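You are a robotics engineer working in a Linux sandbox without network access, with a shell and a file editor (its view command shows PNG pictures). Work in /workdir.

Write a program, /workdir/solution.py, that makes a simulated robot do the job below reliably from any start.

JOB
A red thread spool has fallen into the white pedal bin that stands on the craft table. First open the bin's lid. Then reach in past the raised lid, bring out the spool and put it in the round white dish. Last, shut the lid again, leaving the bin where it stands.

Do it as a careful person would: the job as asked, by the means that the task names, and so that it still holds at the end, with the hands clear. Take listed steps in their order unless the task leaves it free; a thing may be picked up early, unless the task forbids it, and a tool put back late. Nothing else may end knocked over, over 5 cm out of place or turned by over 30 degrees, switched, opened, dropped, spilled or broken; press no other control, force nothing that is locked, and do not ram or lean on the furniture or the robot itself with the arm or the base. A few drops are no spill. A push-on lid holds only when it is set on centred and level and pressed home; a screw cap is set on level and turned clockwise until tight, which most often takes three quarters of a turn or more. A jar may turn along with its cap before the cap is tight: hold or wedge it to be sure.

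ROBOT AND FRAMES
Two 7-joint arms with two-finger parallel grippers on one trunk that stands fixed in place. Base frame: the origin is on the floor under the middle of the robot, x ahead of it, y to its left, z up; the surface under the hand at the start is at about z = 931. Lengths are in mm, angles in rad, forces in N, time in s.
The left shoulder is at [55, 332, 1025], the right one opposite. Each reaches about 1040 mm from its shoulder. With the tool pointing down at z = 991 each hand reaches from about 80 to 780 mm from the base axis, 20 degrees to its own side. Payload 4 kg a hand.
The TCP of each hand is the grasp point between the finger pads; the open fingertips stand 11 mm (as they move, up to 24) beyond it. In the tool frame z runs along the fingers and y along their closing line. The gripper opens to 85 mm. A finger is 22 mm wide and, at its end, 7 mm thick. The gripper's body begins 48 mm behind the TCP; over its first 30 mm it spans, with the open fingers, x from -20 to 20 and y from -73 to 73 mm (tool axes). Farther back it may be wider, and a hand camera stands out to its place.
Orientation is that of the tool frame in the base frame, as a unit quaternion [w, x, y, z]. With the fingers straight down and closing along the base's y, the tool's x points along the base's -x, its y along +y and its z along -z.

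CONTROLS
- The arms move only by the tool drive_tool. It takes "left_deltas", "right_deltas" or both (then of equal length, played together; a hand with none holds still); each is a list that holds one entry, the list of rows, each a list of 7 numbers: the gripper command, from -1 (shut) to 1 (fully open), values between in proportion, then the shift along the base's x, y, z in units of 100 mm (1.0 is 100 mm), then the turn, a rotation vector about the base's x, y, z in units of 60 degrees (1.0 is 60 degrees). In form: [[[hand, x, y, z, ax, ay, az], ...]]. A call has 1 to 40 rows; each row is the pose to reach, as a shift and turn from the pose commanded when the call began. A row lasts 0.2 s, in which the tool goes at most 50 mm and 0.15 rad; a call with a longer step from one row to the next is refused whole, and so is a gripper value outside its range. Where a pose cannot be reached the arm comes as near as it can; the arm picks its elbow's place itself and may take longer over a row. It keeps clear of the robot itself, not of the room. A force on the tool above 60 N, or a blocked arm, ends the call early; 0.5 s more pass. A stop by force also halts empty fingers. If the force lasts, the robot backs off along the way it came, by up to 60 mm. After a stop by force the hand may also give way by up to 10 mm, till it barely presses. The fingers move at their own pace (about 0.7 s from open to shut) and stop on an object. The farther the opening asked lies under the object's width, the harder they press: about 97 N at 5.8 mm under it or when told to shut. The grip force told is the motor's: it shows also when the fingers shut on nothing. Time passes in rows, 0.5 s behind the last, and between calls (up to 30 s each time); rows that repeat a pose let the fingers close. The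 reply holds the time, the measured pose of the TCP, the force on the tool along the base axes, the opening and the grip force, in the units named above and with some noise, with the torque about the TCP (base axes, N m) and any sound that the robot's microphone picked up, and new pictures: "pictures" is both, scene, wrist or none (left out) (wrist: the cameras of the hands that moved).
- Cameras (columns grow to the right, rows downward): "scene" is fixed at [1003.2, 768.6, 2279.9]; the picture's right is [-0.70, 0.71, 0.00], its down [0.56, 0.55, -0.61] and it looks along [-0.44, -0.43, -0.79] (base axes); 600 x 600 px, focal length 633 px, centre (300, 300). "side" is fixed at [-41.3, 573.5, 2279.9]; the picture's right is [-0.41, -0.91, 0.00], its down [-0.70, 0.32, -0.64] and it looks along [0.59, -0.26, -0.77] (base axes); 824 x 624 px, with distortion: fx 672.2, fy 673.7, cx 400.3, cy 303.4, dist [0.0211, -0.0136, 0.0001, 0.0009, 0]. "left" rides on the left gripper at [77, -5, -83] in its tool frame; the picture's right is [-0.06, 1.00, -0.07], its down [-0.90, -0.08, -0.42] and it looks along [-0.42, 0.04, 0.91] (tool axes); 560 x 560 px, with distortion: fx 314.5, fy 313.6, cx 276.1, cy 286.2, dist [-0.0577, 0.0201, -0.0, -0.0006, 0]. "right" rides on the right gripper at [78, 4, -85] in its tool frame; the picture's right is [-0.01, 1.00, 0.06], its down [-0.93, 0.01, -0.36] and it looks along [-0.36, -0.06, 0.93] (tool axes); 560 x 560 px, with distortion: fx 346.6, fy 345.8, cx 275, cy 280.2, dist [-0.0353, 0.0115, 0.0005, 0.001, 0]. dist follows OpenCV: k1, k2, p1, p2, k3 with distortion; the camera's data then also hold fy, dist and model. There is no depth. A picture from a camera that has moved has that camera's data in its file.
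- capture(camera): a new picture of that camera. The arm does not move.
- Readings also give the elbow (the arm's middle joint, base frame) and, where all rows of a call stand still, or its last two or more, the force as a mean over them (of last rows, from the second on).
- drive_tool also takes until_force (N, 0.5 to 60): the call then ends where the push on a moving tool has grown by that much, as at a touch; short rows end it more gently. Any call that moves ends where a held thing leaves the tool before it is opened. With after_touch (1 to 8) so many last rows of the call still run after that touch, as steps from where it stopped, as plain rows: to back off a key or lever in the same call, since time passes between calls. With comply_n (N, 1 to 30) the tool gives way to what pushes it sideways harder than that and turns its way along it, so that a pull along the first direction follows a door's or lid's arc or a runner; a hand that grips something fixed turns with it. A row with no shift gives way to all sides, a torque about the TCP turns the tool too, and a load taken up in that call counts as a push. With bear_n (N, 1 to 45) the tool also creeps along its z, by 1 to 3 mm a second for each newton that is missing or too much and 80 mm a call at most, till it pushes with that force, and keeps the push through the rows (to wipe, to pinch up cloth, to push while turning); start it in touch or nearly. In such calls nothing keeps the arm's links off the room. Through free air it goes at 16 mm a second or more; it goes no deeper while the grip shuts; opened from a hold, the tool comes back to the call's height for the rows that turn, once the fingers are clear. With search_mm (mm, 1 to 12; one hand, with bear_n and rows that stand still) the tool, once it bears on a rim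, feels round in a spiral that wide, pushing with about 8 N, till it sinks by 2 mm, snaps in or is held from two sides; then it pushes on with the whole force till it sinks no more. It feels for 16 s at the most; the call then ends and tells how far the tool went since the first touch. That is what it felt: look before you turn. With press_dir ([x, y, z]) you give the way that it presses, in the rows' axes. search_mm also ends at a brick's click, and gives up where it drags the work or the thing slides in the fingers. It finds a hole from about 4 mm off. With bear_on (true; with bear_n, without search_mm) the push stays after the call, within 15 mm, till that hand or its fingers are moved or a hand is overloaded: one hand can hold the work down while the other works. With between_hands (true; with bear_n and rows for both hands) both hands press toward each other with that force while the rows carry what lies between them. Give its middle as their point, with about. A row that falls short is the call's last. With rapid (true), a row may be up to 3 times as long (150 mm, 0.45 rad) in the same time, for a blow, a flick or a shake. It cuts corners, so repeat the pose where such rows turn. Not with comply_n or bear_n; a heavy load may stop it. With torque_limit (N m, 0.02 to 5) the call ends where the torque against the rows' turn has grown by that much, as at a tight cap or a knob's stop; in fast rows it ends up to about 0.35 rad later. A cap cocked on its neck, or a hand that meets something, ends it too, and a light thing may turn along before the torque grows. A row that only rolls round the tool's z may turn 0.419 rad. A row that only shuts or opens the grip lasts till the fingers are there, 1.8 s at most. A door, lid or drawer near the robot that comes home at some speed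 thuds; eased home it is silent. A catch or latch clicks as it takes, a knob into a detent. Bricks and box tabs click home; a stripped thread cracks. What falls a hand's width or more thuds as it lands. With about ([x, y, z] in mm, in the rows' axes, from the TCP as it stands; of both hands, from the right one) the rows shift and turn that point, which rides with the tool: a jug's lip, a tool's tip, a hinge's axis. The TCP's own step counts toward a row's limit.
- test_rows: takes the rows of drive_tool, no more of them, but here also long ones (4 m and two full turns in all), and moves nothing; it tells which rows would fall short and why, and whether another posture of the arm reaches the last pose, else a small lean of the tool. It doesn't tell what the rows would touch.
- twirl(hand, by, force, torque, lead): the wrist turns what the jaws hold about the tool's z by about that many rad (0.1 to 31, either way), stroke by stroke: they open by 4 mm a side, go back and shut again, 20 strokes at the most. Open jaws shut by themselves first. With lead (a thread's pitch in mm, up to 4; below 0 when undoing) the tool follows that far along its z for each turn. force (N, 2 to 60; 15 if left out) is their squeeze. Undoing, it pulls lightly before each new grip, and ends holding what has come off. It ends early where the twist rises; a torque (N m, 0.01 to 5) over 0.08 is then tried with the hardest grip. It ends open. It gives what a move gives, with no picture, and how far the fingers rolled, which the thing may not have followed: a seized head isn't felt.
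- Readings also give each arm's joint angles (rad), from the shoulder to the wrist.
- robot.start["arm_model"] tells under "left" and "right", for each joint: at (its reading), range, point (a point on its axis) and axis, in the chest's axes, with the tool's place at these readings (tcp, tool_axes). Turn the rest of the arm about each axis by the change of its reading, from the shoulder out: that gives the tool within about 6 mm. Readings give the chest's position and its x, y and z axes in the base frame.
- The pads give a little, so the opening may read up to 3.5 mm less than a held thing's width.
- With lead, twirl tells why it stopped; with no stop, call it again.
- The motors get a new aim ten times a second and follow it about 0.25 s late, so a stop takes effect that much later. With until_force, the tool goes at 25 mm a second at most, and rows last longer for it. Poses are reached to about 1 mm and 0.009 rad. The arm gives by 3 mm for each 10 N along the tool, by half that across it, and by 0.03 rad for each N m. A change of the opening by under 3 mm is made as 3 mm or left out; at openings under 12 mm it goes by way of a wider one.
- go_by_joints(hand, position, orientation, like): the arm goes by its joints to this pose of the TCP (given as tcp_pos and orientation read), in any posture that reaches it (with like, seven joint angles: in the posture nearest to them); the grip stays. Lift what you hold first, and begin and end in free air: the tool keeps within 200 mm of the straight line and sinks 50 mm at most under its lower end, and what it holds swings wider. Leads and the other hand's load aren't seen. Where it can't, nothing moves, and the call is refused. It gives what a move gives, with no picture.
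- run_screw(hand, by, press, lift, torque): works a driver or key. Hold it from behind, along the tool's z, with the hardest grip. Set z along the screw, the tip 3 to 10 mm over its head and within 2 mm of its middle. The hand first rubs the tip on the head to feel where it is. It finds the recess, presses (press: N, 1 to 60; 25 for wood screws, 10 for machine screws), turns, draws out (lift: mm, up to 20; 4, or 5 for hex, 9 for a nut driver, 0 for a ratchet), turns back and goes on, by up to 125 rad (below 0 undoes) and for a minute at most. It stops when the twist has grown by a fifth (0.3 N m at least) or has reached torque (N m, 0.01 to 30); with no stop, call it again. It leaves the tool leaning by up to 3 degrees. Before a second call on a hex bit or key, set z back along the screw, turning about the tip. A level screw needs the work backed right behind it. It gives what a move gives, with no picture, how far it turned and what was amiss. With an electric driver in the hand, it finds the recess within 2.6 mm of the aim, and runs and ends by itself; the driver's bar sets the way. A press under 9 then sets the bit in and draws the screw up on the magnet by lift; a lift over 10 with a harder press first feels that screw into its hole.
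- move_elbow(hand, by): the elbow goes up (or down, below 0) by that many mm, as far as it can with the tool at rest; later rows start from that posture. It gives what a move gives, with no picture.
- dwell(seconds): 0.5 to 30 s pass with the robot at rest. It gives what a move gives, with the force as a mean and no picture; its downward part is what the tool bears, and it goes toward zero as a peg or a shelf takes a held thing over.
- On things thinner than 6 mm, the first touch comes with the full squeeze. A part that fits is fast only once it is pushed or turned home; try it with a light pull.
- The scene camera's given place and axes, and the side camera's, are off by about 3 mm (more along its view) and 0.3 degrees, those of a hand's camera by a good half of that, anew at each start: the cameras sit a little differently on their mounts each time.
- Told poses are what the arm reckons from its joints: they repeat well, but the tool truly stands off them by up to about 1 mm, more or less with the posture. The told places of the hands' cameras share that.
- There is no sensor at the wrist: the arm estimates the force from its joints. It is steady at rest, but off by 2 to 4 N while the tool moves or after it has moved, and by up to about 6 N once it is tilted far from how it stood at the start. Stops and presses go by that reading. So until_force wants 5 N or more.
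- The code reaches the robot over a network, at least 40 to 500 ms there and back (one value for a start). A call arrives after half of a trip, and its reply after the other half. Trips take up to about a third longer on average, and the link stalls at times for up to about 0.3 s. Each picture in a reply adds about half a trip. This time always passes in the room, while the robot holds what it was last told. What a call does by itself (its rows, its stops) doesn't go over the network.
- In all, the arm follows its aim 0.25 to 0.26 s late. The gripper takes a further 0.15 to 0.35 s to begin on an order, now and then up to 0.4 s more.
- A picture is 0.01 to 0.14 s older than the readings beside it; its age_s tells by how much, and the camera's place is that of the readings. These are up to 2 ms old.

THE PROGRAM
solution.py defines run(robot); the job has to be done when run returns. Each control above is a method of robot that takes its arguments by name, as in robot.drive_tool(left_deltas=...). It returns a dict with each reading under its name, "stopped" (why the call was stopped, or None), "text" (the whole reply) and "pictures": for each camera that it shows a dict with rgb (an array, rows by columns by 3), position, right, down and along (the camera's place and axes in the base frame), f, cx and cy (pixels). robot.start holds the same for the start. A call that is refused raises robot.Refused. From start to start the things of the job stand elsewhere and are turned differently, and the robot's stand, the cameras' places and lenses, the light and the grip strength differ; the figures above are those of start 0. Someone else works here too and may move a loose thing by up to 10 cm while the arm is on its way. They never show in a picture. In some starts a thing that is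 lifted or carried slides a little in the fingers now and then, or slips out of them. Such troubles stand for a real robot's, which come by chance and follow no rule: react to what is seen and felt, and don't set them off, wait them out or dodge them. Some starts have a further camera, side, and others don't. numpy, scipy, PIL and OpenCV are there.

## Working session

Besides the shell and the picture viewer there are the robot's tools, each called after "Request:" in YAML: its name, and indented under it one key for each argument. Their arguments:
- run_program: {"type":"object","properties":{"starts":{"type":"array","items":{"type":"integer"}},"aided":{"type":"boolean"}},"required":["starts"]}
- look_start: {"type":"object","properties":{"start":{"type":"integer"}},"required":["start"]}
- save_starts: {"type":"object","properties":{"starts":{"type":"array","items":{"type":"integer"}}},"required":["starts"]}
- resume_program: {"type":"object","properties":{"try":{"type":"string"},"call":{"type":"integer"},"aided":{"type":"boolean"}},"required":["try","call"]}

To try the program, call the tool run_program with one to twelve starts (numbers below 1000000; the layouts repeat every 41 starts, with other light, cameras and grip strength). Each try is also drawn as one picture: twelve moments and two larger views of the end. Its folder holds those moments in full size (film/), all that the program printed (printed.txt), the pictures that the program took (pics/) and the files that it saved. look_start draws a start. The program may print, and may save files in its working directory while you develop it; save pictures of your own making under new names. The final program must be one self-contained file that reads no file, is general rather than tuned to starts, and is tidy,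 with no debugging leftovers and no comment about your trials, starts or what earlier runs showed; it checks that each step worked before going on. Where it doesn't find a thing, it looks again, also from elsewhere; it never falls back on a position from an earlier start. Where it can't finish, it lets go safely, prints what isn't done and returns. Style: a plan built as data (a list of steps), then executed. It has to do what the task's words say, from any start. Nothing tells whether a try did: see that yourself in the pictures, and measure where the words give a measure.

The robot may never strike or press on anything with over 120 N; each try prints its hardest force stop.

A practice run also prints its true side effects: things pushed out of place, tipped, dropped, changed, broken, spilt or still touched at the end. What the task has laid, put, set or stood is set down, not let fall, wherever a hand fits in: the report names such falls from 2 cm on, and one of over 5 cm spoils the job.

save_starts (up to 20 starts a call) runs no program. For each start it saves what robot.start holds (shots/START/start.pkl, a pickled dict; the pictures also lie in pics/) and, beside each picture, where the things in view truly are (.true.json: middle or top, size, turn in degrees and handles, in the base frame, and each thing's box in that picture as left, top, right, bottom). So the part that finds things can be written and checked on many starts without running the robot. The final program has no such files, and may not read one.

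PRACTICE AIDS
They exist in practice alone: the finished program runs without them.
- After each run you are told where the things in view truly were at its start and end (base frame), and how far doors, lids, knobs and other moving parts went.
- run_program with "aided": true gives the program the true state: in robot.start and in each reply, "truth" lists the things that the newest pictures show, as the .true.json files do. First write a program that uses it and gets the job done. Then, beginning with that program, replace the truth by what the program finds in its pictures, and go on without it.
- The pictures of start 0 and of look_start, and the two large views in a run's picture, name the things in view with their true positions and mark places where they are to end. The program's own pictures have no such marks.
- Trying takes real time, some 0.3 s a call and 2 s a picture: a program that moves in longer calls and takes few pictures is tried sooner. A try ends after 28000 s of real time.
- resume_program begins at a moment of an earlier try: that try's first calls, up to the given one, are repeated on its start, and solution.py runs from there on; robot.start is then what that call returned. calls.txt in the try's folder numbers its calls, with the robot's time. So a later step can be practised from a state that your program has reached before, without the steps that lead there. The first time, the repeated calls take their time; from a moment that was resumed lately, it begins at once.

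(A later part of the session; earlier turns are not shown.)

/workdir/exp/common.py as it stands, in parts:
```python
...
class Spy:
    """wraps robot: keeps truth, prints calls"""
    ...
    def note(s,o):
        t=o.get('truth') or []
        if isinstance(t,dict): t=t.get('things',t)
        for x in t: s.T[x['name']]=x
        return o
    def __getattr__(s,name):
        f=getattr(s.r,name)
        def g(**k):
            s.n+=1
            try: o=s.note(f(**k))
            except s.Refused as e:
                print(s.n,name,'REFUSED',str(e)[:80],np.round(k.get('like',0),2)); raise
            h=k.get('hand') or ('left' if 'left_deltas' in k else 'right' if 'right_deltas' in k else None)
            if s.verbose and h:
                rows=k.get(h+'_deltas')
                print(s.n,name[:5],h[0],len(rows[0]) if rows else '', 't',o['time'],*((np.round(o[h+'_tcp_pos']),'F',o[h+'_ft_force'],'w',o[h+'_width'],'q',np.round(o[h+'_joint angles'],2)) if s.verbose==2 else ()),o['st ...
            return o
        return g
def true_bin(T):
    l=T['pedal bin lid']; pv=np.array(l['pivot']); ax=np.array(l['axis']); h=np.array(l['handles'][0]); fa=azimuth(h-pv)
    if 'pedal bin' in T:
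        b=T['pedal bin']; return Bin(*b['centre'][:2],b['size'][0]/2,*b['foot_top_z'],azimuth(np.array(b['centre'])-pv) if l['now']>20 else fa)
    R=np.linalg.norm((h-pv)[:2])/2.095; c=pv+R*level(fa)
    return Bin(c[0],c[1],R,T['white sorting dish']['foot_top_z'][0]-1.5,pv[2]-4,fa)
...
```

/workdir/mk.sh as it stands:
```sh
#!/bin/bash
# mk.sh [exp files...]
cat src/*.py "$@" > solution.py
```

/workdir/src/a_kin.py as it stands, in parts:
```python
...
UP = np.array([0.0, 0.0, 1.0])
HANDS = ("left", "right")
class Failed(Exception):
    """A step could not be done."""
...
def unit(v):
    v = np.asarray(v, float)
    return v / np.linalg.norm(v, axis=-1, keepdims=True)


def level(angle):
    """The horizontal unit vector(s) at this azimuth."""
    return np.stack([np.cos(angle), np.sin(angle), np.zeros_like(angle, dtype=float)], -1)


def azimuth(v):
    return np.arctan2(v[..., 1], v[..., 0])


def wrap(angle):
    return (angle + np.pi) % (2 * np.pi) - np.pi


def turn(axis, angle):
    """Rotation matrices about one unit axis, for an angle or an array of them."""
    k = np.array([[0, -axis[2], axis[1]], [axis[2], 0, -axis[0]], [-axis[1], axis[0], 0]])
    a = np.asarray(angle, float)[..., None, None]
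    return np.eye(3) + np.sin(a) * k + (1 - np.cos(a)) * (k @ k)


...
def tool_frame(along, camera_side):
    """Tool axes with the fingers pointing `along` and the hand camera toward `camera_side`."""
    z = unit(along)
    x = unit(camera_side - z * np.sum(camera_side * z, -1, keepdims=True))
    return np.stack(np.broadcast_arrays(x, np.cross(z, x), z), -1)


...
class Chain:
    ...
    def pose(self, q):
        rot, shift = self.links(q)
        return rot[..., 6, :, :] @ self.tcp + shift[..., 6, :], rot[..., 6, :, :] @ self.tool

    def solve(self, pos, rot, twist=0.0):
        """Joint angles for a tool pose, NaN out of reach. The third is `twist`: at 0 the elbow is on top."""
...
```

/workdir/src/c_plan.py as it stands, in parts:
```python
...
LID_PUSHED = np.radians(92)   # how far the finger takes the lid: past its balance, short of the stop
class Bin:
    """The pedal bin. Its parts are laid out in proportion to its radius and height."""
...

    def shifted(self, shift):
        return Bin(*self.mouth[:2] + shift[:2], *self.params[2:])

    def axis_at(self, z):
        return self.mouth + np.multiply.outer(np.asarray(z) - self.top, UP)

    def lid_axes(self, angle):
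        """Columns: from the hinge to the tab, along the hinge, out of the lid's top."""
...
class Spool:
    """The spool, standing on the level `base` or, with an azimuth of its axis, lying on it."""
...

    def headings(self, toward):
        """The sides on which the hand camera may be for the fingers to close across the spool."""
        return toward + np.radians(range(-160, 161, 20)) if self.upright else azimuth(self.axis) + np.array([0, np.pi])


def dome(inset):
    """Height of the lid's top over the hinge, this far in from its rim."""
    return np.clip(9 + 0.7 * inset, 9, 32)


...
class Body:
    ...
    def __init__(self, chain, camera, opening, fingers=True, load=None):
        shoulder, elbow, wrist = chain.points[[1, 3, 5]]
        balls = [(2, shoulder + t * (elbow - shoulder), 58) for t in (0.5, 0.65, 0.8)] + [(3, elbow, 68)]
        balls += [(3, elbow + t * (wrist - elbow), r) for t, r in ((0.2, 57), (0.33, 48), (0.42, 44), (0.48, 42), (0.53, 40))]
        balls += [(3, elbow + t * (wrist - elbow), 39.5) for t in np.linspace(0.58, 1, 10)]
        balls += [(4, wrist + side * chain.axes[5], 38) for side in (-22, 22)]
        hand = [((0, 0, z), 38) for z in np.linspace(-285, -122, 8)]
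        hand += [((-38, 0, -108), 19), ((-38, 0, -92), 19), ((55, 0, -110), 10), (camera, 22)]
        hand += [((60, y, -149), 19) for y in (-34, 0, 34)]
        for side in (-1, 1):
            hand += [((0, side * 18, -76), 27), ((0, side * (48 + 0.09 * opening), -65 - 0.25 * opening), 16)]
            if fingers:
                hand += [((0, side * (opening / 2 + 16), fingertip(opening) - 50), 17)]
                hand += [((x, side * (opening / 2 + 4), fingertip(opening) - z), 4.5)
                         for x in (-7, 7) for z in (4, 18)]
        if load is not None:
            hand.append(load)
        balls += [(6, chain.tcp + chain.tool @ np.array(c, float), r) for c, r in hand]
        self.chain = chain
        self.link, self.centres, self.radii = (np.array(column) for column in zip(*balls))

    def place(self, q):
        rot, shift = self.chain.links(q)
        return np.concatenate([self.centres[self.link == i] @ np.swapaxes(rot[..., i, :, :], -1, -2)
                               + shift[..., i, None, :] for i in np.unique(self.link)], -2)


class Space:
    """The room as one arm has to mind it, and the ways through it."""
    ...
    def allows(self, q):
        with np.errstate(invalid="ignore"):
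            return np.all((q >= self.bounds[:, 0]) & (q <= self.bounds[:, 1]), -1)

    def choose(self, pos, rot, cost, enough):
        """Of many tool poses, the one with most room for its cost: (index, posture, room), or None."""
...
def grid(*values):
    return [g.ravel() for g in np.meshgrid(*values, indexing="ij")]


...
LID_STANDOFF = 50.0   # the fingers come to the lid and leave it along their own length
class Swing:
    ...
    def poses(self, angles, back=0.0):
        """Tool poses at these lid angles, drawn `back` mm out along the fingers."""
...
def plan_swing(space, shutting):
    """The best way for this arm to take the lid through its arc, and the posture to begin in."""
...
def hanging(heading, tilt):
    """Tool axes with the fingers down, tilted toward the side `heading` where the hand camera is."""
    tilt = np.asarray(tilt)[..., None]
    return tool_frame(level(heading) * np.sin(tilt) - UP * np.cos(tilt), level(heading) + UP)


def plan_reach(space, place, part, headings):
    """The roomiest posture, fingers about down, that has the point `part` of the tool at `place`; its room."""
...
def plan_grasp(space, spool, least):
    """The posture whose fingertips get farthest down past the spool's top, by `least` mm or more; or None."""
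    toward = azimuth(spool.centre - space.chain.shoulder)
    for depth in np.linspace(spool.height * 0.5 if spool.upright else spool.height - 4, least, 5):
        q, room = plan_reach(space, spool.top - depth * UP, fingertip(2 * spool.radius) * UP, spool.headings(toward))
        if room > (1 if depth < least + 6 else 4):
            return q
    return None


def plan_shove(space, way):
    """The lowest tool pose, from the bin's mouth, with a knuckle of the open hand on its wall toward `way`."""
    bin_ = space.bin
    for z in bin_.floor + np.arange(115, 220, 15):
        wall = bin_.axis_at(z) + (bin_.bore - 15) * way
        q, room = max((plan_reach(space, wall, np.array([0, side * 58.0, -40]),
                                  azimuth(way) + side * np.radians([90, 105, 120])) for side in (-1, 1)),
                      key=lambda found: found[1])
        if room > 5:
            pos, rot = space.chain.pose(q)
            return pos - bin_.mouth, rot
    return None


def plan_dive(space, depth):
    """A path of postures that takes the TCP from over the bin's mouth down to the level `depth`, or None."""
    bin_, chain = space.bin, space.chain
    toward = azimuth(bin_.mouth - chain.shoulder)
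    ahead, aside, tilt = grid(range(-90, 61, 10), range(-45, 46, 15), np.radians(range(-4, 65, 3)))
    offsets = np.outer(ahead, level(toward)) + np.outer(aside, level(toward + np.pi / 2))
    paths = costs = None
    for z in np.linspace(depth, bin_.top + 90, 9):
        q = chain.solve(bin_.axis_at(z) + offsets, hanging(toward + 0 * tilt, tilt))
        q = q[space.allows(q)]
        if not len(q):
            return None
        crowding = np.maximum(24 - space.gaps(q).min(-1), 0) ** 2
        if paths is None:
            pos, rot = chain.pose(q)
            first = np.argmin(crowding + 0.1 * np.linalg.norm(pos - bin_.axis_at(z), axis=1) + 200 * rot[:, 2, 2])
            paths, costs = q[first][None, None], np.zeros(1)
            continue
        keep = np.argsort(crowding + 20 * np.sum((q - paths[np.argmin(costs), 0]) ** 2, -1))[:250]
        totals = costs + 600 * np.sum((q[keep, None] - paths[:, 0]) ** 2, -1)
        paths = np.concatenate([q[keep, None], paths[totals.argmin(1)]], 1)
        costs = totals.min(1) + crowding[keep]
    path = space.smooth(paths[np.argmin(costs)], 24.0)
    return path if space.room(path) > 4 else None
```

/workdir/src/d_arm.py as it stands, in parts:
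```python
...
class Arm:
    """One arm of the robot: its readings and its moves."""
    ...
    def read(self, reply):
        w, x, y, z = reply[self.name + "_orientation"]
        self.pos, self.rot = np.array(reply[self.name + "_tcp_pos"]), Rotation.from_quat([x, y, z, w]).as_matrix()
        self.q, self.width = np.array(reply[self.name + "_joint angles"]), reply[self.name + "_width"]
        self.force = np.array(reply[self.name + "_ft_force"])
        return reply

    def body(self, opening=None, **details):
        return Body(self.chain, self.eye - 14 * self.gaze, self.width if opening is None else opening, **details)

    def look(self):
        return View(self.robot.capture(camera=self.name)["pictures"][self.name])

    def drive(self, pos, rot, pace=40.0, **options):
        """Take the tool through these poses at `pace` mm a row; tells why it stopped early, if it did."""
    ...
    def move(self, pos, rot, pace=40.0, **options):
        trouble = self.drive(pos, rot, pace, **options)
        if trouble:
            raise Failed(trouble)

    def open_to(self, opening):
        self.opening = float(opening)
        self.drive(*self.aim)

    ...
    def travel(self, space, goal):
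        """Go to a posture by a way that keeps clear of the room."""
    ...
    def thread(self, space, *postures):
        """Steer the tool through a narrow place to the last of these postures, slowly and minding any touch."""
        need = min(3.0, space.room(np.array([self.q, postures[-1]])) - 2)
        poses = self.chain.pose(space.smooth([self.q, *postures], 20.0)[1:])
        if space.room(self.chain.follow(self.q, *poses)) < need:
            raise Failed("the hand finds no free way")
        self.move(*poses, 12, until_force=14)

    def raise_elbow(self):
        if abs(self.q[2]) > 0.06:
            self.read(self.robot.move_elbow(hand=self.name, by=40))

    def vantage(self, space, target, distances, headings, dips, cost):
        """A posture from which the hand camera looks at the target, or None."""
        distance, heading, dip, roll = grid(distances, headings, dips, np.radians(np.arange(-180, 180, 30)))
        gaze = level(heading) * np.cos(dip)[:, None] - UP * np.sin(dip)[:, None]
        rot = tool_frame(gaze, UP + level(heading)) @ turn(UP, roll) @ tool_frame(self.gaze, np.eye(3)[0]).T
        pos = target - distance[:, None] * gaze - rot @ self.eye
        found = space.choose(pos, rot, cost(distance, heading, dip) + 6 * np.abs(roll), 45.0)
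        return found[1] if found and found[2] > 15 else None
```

View /workdir/pics/m.png

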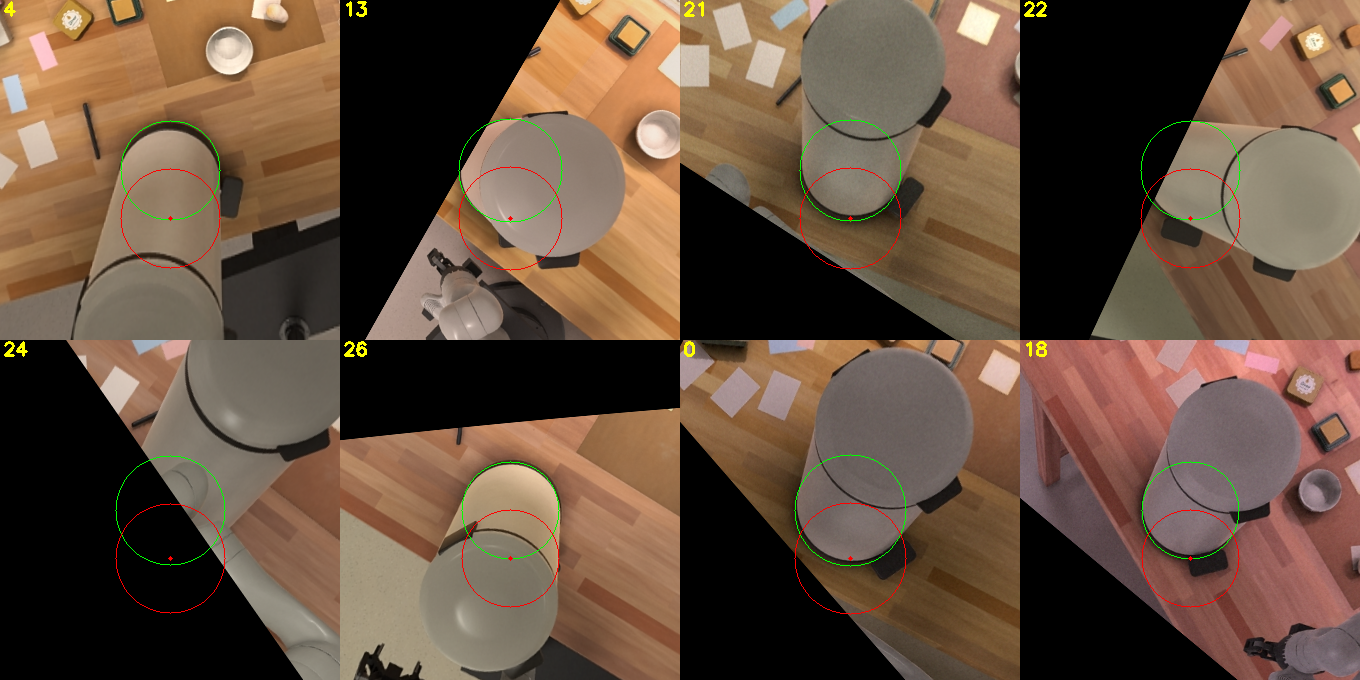

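```bash
cd /workdir && python - <<'EOF'
s=open('src/c_plan.py').read()
s=s.replace("(wrist - elbow), 39.5) for t","(wrist - elbow), 39) for t")
s=s.replace("        if room > (1 if depth < least + 6 else 4):","        if room > (0 if depth < least + 6 else 3):")
s=s.replace("azimuth(way) + side * np.radians([90, 105, 120]))","azimuth(way) + side * np.radians([75, 90, 105, 120]))")
s=s.replace("    for z in bin_.floor + np.arange(115, 220, 15):","    for z in bin_.floor + np.arange(115, 240, 12):")
s=s.replace('''def dome(inset):''','''class Dish:
    """The dish, by the circle of its rim and the level that it stands on."""

    def __init__(self, x, y, radius, top, foot):
        self.params = np.array([x, y, radius, top, foot], float)
        self.radius, self.rim, self.floor = radius, np.array([x, y, top]), np.array([x, y, foot + 7])


def dome(inset):''')
s+='''

def plan_set_down(space, spool, held, spot, dish=None):
    """How to set the spool, `held` (centre and axis in tool axes), on a spot, as upright as the arm's reach allows.

    Gives the posture just above, the TCP where the spool should touch, and how much lower it may go; or None.
    """
    toward = azimuth(spot - space.chain.shoulder)
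    swerve, tilt = np.radians(grid(range(-60, 61, 10), range(-16, 73, 2)))
    rot = hanging(toward + swerve, tilt)
    lean = np.arccos(np.abs(rot[:, 2] @ held[1]).clip(0, 1))
    height = spool.length / 2 * np.cos(lean) + spool.radius * np.sin(lean)
    spare = np.full(len(tilt), 14.0)
    if dish is not None:
        slope = np.maximum(np.abs(tilt), 0.1)
        spare = np.minimum(spare, spot[2] + height + (dish.radius * np.cos(slope) - 14) / np.sin(slope) - dish.rim[2] - 4)
    pos = spot + np.outer(height + np.maximum(-spare, 0), UP) - rot @ held[0]
    down = space.chain.solve(pos, rot)
    cramped = np.where(space.allows(down), np.maximum(-space.gaps(np.nan_to_num(down)).min(-1), 0), 1e3)
    cost = 3 * cramped + 20 * np.minimum(lean, np.pi / 2 - lean + 0.3) + 4 * np.abs(swerve) + 2 * np.abs(tilt)
    cost += 25 * np.maximum(0.6 - np.nan_to_num(down[:, 3]), 0)
    found = space.choose(pos + 45 * UP - 25 * rot[..., 2], rot, cost, 0.0)
    if found is None or cramped[found[0]] > space.clutter - 15:
        return None
    return found[1], pos[found[0]], max(spare[found[0]], 0.0)
'''
open('src/c_plan.py','w').write(s)
EOF
cat > src/e_job.py <<'EOF'


# ---------------------------------------------------------------- the job

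HOVER = 200.0   # the TCP's height over the bin's floor from which the hand camera sees all of that floor


def required(value, trouble):
    if value is None:
        raise Failed(trouble)
    return value


class Job:
    """What is known of the scene, and the things to do in it."""

    def __init__(self, robot):
        self.robot = robot
        self.arm, self.other = (Arm(robot, name) for name in HANDS)
        self.bin = self.home = self.dish = self.spool = self.held = None
        self.lid = 0.0

    def space(self, clutter=70.0, bin_=None, hollow=False, **details):
        if self.held is not None and details.get("fingers", True):
            details["load"] = (self.held[0], 1.9 * self.spool.radius)
        other = self.other.body()
        return Space(self.arm.body(**details), bin_ or self.bin, self.lid,
                     (other.place(self.other.q), other.radii + 15), hollow, clutter)

    def inside(self, bin_=None, **details):
        return self.space(0.0, bin_, True, **details)

    def toward(self, point):
        return azimuth(point - self.arm.chain.shoulder)

    def look_at(self, target, distance, heading, dip):
        """A picture of the target by the hand camera, from about that distance and direction."""
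        space = self.space()
        q = self.arm.vantage(space, target, distance, heading, dip)
        self.arm.travel(space, required(q, "the hand finds no place to look from"))
        return self.arm.look()

    # ------------------------------------------------------------ the lid

    def swing_lid(self, shutting):
        for _ in range(3):
            swing, q = required(plan_swing(self.space(0.0, opening=60.0, fingers=False), shutting),
                                "the hand finds no way to go along with the lid")
            self.arm.open_to(swing.opening)
            self.arm.travel(self.space(), q)
            if self.bin_stayed():
                break
            self.measure_bin()
        else:
            raise Failed("the bin does not stay in its place")
        first, last = (self.lid, swing.lowest) if shutting else (swing.lowest, LID_PUSHED)
        ease = last + np.sign(first - last) * 0.1
        self.arm.move(*swing.poses([first]), 8, until_force=12)
        self.lid = np.pi / 4
        self.arm.move(*swing.poses(np.linspace(first, ease, 36)), 10)
        self.arm.move(*swing.poses(np.linspace(ease, last, 4)), 1.5 if shutting else 6)
        self.lid = 0.0 if shutting else LID_PUSHED
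        self.arm.move(*swing.poses([last], LID_STANDOFF), 8)
        self.measure_bin()

    def open_lid(self):
        if not self.lid_is_open():
            self.swing_lid(shutting=False)

    def shut_lid(self):
        if not self.lid_is_shut():
            self.swing_lid(shutting=True)

    def lid_is_open(self):
        return self.lid > np.radians(76)

    def lid_is_shut(self):
        return self.lid < np.radians(2)

    # ------------------------------------------------------------ in the bin

    def way_in(self):
        return required(plan_dive(self.inside(), self.bin.floor + HOVER), "the hand does not fit through the bin's mouth")

    def in_bin(self):
        offset = self.arm.pos - self.bin.mouth
        return self.lid_is_open() and offset[2] < 50 and np.hypot(*offset[:2]) < self.bin.bore

    def hover(self):
        path = self.way_in()
        if self.in_bin():
            self.arm.thread(self.inside(), path[-1])
        else:
            self.arm.travel(self.space(), path[0])
            self.arm.thread(self.inside(), *path[1:])

    def leave_bin(self):
        if self.in_bin():
            path = self.way_in()
            higher = self.arm.chain.pose(path)[0][:, 2] > self.arm.pos[2] + 10
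            if higher[-1]:
                self.hover()
            self.arm.thread(self.inside(), *path[higher][::-1])

    def shove_bin(self, shift):
        """Slide the bin with a knuckle, from inside and low down so that it does not tip."""
        arm, way, opening = self.arm, unit(shift), self.arm.opening
        farther = max(self.bin, self.bin.shifted(shift), key=lambda b: np.linalg.norm(b.mouth - arm.chain.shoulder))
        offset, rot, slack = required(plan_shove(self.inside(farther, opening=85.0), way), "the bin can't be slid")
        pos = self.bin.mouth + offset
        arm.thread(self.inside(), arm.chain.solve(pos, rot))
        arm.open_to(85)
        arm.move(pos + shift + (slack + 3) * way, rot, 4, until_force=35)
        self.bin = self.bin.shifted(shift)
        arm.move(pos + shift, rot, 4)
        arm.open_to(opening)
        self.hover()

    def shift_to_reach(self, spool):
        """The least shift of the bin toward the arm with which the forearm clears its rim."""
        way = -level(self.toward(self.home))
        left = self.bin.radius - (self.bin.mouth - self.home) @ way
        for least in (9.0, 4.0):
            for distance in np.append(0, np.linspace(20, left, 7) if left > 20 else []):
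                space = self.inside(self.bin.shifted(distance * way))
                if plan_grasp(space, spool.shifted(distance * way), min(least, 6.0) if distance == 0 else least) is not None:
                    return distance * way
        raise Failed("the spool lies too deep for the arm")

    def grasp(self, space, spool, look):
        """Look once more from just above, then take the spool if it is still there."""
        arm = self.arm
        pos, rot = arm.chain.pose(required(plan_grasp(space, spool, 4.0), "the fingers can't get at the spool"))
        (arm.thread if self.in_bin() else arm.travel)(space, arm.chain.solve(pos + 42 * UP, rot))
        arm.raise_elbow()
        seen = look(spool)
        if seen is None or not seen.matches(spool):
            return
        pos = pos + seen.top - spool.top
        arm.move(pos + 32 * UP, rot, 6)
        arm.drive(pos - 2 * UP, rot, 4, until_force=8)
        opening = arm.opening
        arm.open_to(2 * seen.radius - 8)
        if abs(arm.width - 2 * seen.radius + 1) < 5:
            axis, centre = (v @ arm.rot * [1, 0, 1] for v in (seen.axis, seen.centre - arm.pos))
            self.spool, self.held = seen, (centre, unit(axis))
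        else:
            arm.open_to(opening)
        arm.drive(pos + 42 * UP, rot, 6)

    def holds_spool(self):
        if self.held is not None and self.arm.width < self.arm.opening + 2:
            self.held = None
        return self.held is not None

    def fetch_from_bin(self):
        for _ in range(7):
            self.arm.open_to(48)
            self.hover()
            spool = self.look_inside()
            if spool is None:
                break
            shift = self.shift_to_reach(spool)
            if shift.any():
                self.shove_bin(shift)
                continue
            self.grasp(self.inside(), spool, self.look_inside)
            if self.holds_spool():
                break
        self.leave_bin()

    def fetch_spool(self):
        self.fetch_from_bin()

    def restore_bin(self):
        for _ in range(3):
            if self.bin_is_home():
                break
            self.arm.open_to(48)
            self.hover()
            self.look_inside()
            self.shove_bin((self.home - self.bin.mouth) * [1, 1, 0])
            self.look_inside()
        self.leave_bin()
        self.measure_bin()

    def bin_is_home(self):
        return np.hypot(*(self.home - self.bin.mouth)[:2]) < 10

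    # ------------------------------------------------------------ the dish

    def set_down(self, spot, dish=None):
        """Bring the spool over a spot; tells how to go on from there."""
        q, pos, spare = required(plan_set_down(self.space(55.0, fingers=False), self.spool, self.held, spot, dish),
                                 "the place for the spool is out of reach")
        self.arm.travel(self.space(30.0), q)
        return pos, self.arm.chain.pose(q)[1], spare

    def release(self, pos, rot, spare):
        arm, above = self.arm, self.arm.pos
        if not arm.drive(pos + 8 * UP, rot, 5, until_force=7):
            arm.drive(pos - spare * UP, rot, 1.5, until_force=5)
        arm.open_to(2 * self.spool.radius + 16)
        self.held = None
        arm.move([arm.pos - 25 * rot[:, 2] + 8 * UP, above + 10 * UP], rot, 8)

    def put_spool(self):
        self.measure_dish()
        for _ in range(3):
            landing = self.set_down(self.dish.floor, self.dish)
            if not self.holds_spool():
                raise Failed("the spool slipped from the fingers")
            if self.dish_stayed():
                return self.release(*landing)
            self.measure_dish()
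        raise Failed("the dish does not stay in its place")
EOF
python - <<'EOF'
s=open('/workdir/src/c_plan.py').read()
i=s.index('def plan_shove');j=s.index('def plan_dive')
s=s[:i]+'''def plan_shove(space, way):
    """The lowest pose with a side of the open hand near the bin's wall toward `way`, or None.

    Gives the TCP from the bin's mouth, the tool's axes, and how far it has to go to touch.
    """
    bin_, chain = space.bin, space.chain
    steps = np.arange(0, 60.0)
    for z, gap in zip(*grid(bin_.floor + np.arange(115, 220, 13), (7, 18))):
        wall = bin_.axis_at(z) + (bin_.bore - 17 - gap) * way
        q, room = max((plan_reach(space, wall, np.array([0, side * 58.5, -40]),
                                  azimuth(way) + side * np.radians([90, 105, 120])) for side in (-1, 1)),
                      key=lambda found: found[1])
        if room > 5:
            balls = space.body.place(q) + np.multiply.outer(steps, way)[:, None]
            gaps = bin_.distance(balls, space.lid, True) - space.body.radii
            touch = np.argmax(gaps.min(1) < 0)
            contact = balls[touch, np.argmin(gaps[touch])] - bin_.mouth
            if contact[2] < -0.3 * bin_.height and unit(contact[:2]) @ way[:2] > 0.9:
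                pos, rot = chain.pose(q)
                return pos - bin_.mouth, rot, steps[touch]
    return None


'''+s[j:]
s=s.replace('''    def headings(self, toward):''','''    def shifted(self, shift):
        return Spool(*self.top + shift - self.height * UP, self.radius, None if self.upright else azimuth(self.axis))

    def matches(self, other):
        return np.linalg.norm(self.centre - other.centre) < 8 and abs(self.axis @ other.axis) > 0.95

    def headings(self, toward):''')
open('/workdir/src/c_plan.py','w').write(s)
s=open('/workdir/src/d_arm.py').read()
i=s.index('    def vantage(')
s=s[:i]+'''    def vantage(self, space, target, distance, heading, dip):
        """A posture in which the hand camera looks at the target from about that distance and direction."""
        farther, swerve, nod, roll = grid((0.8, 1, 1.2, 1.5), np.radians(range(-90, 91, 18)),
                                          np.radians(range(-30, 31, 10)), np.radians(range(-150, 151, 30)))
        rot = hanging(heading + swerve, np.pi / 2 - dip - nod)
        eye = target - distance * farther[:, None] * rot[..., 2]
        rot = rot @ turn(UP, roll) @ tool_frame(self.gaze, np.eye(3)[0]).T
        cost = 20 * np.abs(farther - 1) + 12 * np.abs(swerve) + 30 * np.abs(nod) + 6 * np.abs(roll)
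        found = space.choose(eye - rot @ self.eye, rot, cost, 45.0)
        return found[1] if found and found[2] > 15 else None
'''
open('/workdir/src/d_arm.py','w').write(s)
EOF
cat > exp/e6.py <<'EOF'

class Aided(Job):
    def tb(s):
        T=s.robot.T; l=T['pedal bin lid']; B=s.bin
        f=np.cross(unit(l['axis']),UP); f=f*np.sign(f@level(B.facing))
        if abs(wrap(azimuth(f)-B.facing))<0.012: f=level(B.facing)
        c=np.array(l['pivot'])+B.radius*f
        s.bin=Bin(c[0],c[1],B.radius,B.foot,B.top,azimuth(f)); s.lid=np.radians(l['now'])
    def td(s):
        d=s.robot.T['white sorting dish']; s.dish=Dish(*d['centre'][:2],d['size'][0]/2,d['foot_top_z'][1],d['foot_top_z'][0])
    def measure_bin(s):
        B=s.bin; tw=s.toward(B.mouth); s.robot.tag='lid'
        s.look_at(B.mouth+0.35*B.radius*(UP-level(B.facing)),420,tw,0.45); s.robot.capture(camera='scene'); s.tb()
    def bin_stayed(s): s.robot.tag='standoff'; s.arm.look(); s.robot.capture(camera='scene'); return True
    def measure_dish(s):
        s.robot.tag='dish'; s.look_at(s.dish.rim,330,s.toward(s.dish.rim),1.0); s.td()
    def dish_stayed(s):
        d=s.dish; s.robot.tag='overdish'; s.arm.look(); s.td(); return np.linalg.norm(d.rim-s.dish.rim)<8
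    def look_inside(s,near=None):
        s.robot.tag='near' if near else 'hover'; s.arm.look(); s.robot.tag='x'; s.robot.capture(camera='scene'); s.tb()
        t=s.robot.T['thread spool']
        if np.linalg.norm((t['centre']-s.bin.mouth)[:2])>s.bin.radius: return None
        return Spool(*t['centre'][:2],t['foot_top_z'][0],t['size'][2]/3.06)
def run(robot):
    robot=Spy(robot,False); T=robot.T
    j=Aided(robot); B=j.bin=true_bin(T); j.home=B.mouth; j.td()
    j.arm,j.other=sorted((j.arm,j.other),key=lambda a:np.linalg.norm((a.chain.shoulder-B.mouth)[:2]))
    robot.tag='bin'
    j.look_at(B.mouth-100*UP,420,j.toward(B.mouth),0.6); j.look_at(B.mouth+0.4*B.radius*level(B.facing)-30*UP,350,B.facing+np.pi,1.0)
    try:
        for f in (j.open_lid,j.fetch_spool,j.put_spool,j.measure_dish,j.restore_bin,j.shut_lid):
            f(); robot.log.append('--- '+f.__name__)
            if f==j.fetch_spool: print('held',j.held and j.held[0],j.arm.width,'bin',(j.bin.mouth-j.home)[:2])
    except Failed as e: print('FAILED',f.__name__,e)
    print('spool tilt',T['thread spool']['tilt'])
    robot.save()
EOF
python - <<'EOF'
s=open('/workdir/exp/common.py').read()
i=s.index('    def __getattr__');j=s.index('def true_bin')
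s=s[:i]+'''    def save(s):
        open('log.txt','w').write('\\n'.join(s.log)); pickle.dump(s.shots,open('shots.pkl','wb'))
    def __getattr__(s,name):
        f=getattr(s.r,name)
        def g(**k):
            try: o=s.note(f(**k))
            except s.Refused as e:
                s.log.append(f"{name} REFUSED {str(e)[:80]} {np.round(k.get('like',0),2)}"); raise
            s.n+=1
            h=k.get('hand') or ('left' if 'left_deltas' in k else 'right' if 'right_deltas' in k else None)
            if name=='capture':
                s.shots.append((s.tag,k['camera'],json.loads(json.dumps(s.T)),{x:o[x] for x in o if x not in('pictures','truth','text')})); s.log.append(f'{s.n} capture {k["camera"]} {s.tag}')
            if h:
                rows=k.get(h+'_deltas'); hd=[l for l in o['text'].split('\\n') if 'heard' in l] or ''
                s.log.append(' '.join(map(str,(s.n,name[:5],h[0],len(rows[0]) if rows else '', 't',o['time'],np.round(o[h+'_tcp_pos']),'F',o[h+'_ft_force'],'w',o[h+'_width'],'q',np.round(o[h+'_joint angles'],2),o['stopped'] or '',hd))))
                if s.verbose: print(s.log[-1])
            return o
        return g
'''+s[j:]
s=s.replace("s.n=0","s.n=0; s.log=[]; s.shots=[]; s.tag=''")
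open('/workdir/exp/common.py','w').write(s)
EOF
./mk.sh exp/common.py exp/e6.py
```

```text
(no output)
```

Request:
run_program:
  starts: [12,21,4]
  aided: true

```text
start 12: the program ran to its end; ended at 203 s after 82 calls; force stops 0; side effects: none; picture: runs/022_start12/film.png
truly, at the start (base frame, mm): pedal bin lid middle [625.0, 297.0, 1147.0], turned to -0.0 degrees (shut 0.0, open 94.0); white sorting dish middle [907.0, 34.0, 827.0], turned 155.0 degrees; pedal bin middle [626.0, 298.0, 970.0], turned -18.0 degrees; pedal middle [585.0, 170.0, 847.0], turned to -0.0 degrees (shut 0.0, open 6.0)
truly, at the end (base frame, mm): pedal bin lid middle [625.0, 297.0, 1147.0], turned to -0.0 degrees (shut 0.0, open 94.0); thread spool middle [906.0, 36.0, 828.0], turned 91.0 degrees; white sorting dish middle [906.0, 35.0, 827.0], turned 155.0 degrees
truly, parts that move: pedal bin lid turns from 0 (shut) to 94 (open) degrees: -0 at the start, -0 to 91.6 on the way, -0 at the end; pedal turns from 0 (shut) to 6 (open) degrees: -0 at the start, -0 to -0 on the way, -0 at the end
held [-0.77  0.   22.38] 24.6 bin [-0.39 -0.38]
spool tilt 90

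start 21: the program ran to its end; ended at 219 s after 78 calls; force stops 0; side effects: none; picture: runs/022_start21/film.png
truly, at the start (base frame, mm): pedal bin lid middle [517.0, 510.0, 1378.0], turned to -0.0 degrees (shut 0.0, open 94.0); white sorting dish middle [902.0, 181.0, 990.0], turned 18.0 degrees; hello stamp middle [610.0, -385.0, 984.0], turned -94.0 degrees; brown powdered gift tag middle [624.0, -445.0, 971.0], turned -89.0 degrees; thanks stamp middle [672.0, -375.0, 984.0], turned -87.0 degrees; grey powdered gift tag middle [628.0, -497.0, 971.0], turned -93.0 degrees; pedal bin middle [517.0, 511.0, 1165.0], turned -14.0 degrees; black ink pad lid middle [770.0, -365.0, 989.0], turned -102.0 degrees; black ink pad middle [770.0, -365.0, 982.0], turned -102.0 degrees; pedal middle [481.0, 361.0, 1015.0], turned to -0.0 degrees (shut 0.0, open 6.0); watercolour card middle [763.0, -473.0, 972.0], turned -91.0 degrees; clear piercing ruler middle [763.0, -175.0, 976.0], turned -165.0 degrees
truly, at the end (base frame, mm): pedal bin lid middle [546.0, 665.0, 1490.0], turned to 94.0 degrees (shut 0.0, open 94.0); thread spool middle [888.0, 175.0, 991.0], turned -84.0 degrees; white sorting dish middle [903.0, 181.0, 990.0], turned 18.0 degrees; hello stamp middle [610.0, -385.0, 984.0], turned -94.0 degrees; brown powdered gift tag middle [624.0, -445.0, 971.0], turned -89.0 degrees; thanks stamp middle [672.0, -375.0, 984.0], turned -87.0 degrees; grey powdered gift tag middle [628.0, -497.0, 971.0], turned -93.0 degrees; black ink pad lid middle [770.0, -365.0, 989.0], turned -102.0 degrees; black ink pad middle [770.0, -365.0, 982.0], turned -102.0 degrees; watercolour card middle [763.0, -473.0, 972.0], turned -91.0 degrees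; clear piercing ruler middle [763.0, -175.0, 976.0], turned -165.0 degrees
truly, parts that move: pedal bin lid turns from 0 (shut) to 94 (open) degrees: -0 at the start, -0 to 94 on the way, 94 at the end; pedal turns from 0 (shut) to 6 (open) degrees: -0 at the start, -0 to -0 on the way, -0 at the end
held [ 0.83 -0.   34.51] 27.3 bin [-125.46  -44.15]
FAILED shut_lid the arm finds no free way
spool tilt 90

start 4: the program ran to its end; ended at 259 s after 101 calls; force stops 0; side effects: none; picture: runs/022_start4/film.png
truly, at the start (base frame, mm): pedal bin lid middle [667.0, 104.0, 1338.0], turned to -0.0 degrees (shut 0.0, open 94.0); white sorting dish middle [915.0, -142.0, 983.0], turned -22.0 degrees; pedal bin middle [667.0, 105.0, 1142.0], turned -31.0 degrees; pedal middle [589.0, -23.0, 1004.0], turned to -0.0 degrees (shut 0.0, open 6.0)
truly, at the end (base frame, mm): pedal bin lid middle [671.0, 102.0, 1338.0], turned to -0.0 degrees (shut 0.0, open 94.0); thread spool middle [914.0, -140.0, 984.0], turned -100.0 degrees; white sorting dish middle [915.0, -142.0, 983.0], turned -22.0 degrees; pedal middle [595.0, -27.0, 1004.0], turned to -0.0 degrees (shut 0.0, open 6.0)
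truly, parts that move: pedal bin lid turns from 0 (shut) to 94 (open) degrees: -0 at the start, -0 to 94 on the way, -0 at the end; pedal turns from 0 (shut) to 6 (open) degrees: -0 at the start, -0 to -0 on the way, -0 at the end
held [-0.28 -0.   35.65] 28.1 bin [-73.22  27.36]
spool tilt 90
```

```bash
cd /workdir
ls runs/022_start21; grep -n -B3 -A22 -- '--- fetch' runs/022_start21/log.txt | cut -c1-210; tail -n 6 runs/022_start21/log.txt | cut -c1-200; grep -c REFUSED runs/022*/log.txt; grep -h -E 'heard|stopped' runs/022*/log.txt | cut -c1-60,110-260
```

```text
calls.txt
film
film.png
log.txt
pics
printed.txt
shots.pkl
solution.py
42-41 drive l 8 t 108.9 [ 394.  467. 1098.] F [0.0, -0.3, -1.8] w 27.3 q [-0.54  0.17 -0.18  1.51  0.02  1.53 -0.03]  
43-42 drive l 10 t 115.2 [ 382.  462. 1198.] F [2.3, -1.0, -2.9] w 27.3 q [-0.54  0.08 -0.16  1.29  0.01  1.74 -0.01]  
44-43 drive l 23 t 126.5 [ 391.  466. 1448.] F [0.3, 0.7, 0.3] w 27.3 q [-0.6  -0.26 -0.09  1.07 -0.11  1.46  0.07]  
45:--- fetch_spool
46-44 go_by l  t 129.2 [ 577.  474. 1413.] F [0.5, -0.3, 2.6] w 27.3 q [-0.25  0.   -0.13  1.12  0.3   1.06 -0.53]  
47-45 go_by l  t 132.7 [ 758.  192. 1179.] F [1.7, -0.8, 1.9] w 27.3 q [ 0.42  0.42  0.03  1.35  0.84  0.64 -1.36]  
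48-46 capture left dish
49-47 go_by l  t 137.0 [ 866.  180. 1097.] F [0.7, -0.7, 1.3] w 27.3 q [ 0.22  0.92 -0.05  0.43  0.19  1.18 -0.25]  
50-48 capture left overdish
51-49 drive l 12 t 140.3 [ 881.  183. 1041.] F [1.4, -1.2, 2.7] w 27.3 q [ 0.23  0.95  0.02  0.55  0.14  1.03 -0.26]  
52-50 drive l 15 t 143.6 [ 882.  182. 1028.] F [1.3, -0.9, 5.0] w 27.3 q [ 0.23  0.95  0.02  0.6   0.14  0.99 -0.26] stopped in row 13 (left hand): the force on the tool changed by as much as was asked; the com
53-51 drive l 1 t 144.9 [ 882.  182. 1028.] F [1.2, -1.3, 3.8] w 44.1 q [ 0.23  0.95  0.02  0.6   0.14  0.99 -0.26]  
54-52 drive l 11 t 147.8 [ 866.  180. 1107.] F [0.5, 0.0, 1.2] w 44.1 q [ 0.24  0.93  0.02  0.38  0.13  1.22 -0.24]  
55---- put_spool
56-53 go_by l  t 151.9 [ 759.  192. 1180.] F [2.6, -0.9, 2.0] w 44.1 q [ 0.4   0.42  0.02  1.35  0.85  0.64 -1.36]  
57-54 capture left dish
58---- measure_dish
59-55 drive l 1 t 153.5 [ 759.  192. 1179.] F [2.7, -0.8, 2.0] w 48.0 q [ 0.4   0.42  0.02  1.35  0.85  0.64 -1.36]  
60-56 go_by l  t 157.7 [ 536.  476. 1419.] F [1.4, -2.6, 1.9] w 48.0 q [-0.05 -0.06  0.08  1.13  0.29  1.16 -0.43]  
61-57 go_by l  t 159.8 [ 391.  467. 1448.] F [1.1, -0.1, 2.0] w 48.0 q [-0.38 -0.26  0.01  1.08  0.    1.45  0.  ]  
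62-58 drive l 22 t 170.8 [ 382.  462. 1198.] F [0.7, 1.1, 0.2] w 48.0 q [-0.37  0.08  0.03  1.29 -0.    1.74  0.01]  
63-59 capture left hover
64-60 capture scene x
65-61 drive l 19 t 176.7 [ 419.  477. 1095.] F [0.7, 0.0, -0.3] w 48.0 q [-0.27  0.13  0.13  1.56 -0.01  1.39 -1.5 ]  
66-62 drive l 1 t 178.2 [ 419.  477. 1095.] F [0.7, 0.0, -0.3] w 85.0 q [-0.27  0.13  0.13  1.56 -0.01  1.39 -1.5 ]  
67-63 drive l 39 t 186.6 [ 562.  527. 1097.] F [-8.3, -3.0, 3.1] w 83.9 q [-0.31  0.5   0.12  1.04 -0.05  1.53 -1.49]  
go_by_joints REFUSED it found no way there; nothing moved [ 1.1  -0.57  0.    1.77  1.6   1.79 -1.67]
73 drive l 5 t 216.4 [ 329.  465. 1476.] F [-0.3, -1.8, 0.9] w 48.0 q [ 0.65 -0.58 -0.1   1.76  1.41  1.47 -1.65]  
74 capture left lid
75 capture scene lid
--- restore_bin
76 drive l 1 t 218.8 [ 329.  464. 1476.] F [-0.2, -2.0, 1.0] w 51.9 q [ 0.65 -0.57 -0.1   1.76  1.41  1.47 -1.65]  
runs/022_start12/log.txt:2
runs/022_start21/log.txt:2
runs/022_start4/log.txt:6
49 drive l 15 t 134.2 [891.  33. 850.] F [0.1, 6.1, 4.3] w 2 stopped in row 13 (left hand): the force on the tool changed by as much as was asked; the commanded pose now lies on the row's line, as far along as t
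50 drive l 15 t 143.6 [ 882.  182. 1028.] F [1.3, -0.9, 5.0].26] stopped in row 13 (left hand): the force on the tool changed by as much as was asked; the commanded pose now lies on the row's line, as far along 
53 drive l 13 t 146.1 [ 886. -138. 1012.] F [-0.6, 1.6, 2.6].78] stopped in row 13 (left hand): the force on the tool changed by as much as was asked; the commanded pose now lies on the row's line, as far along 
```

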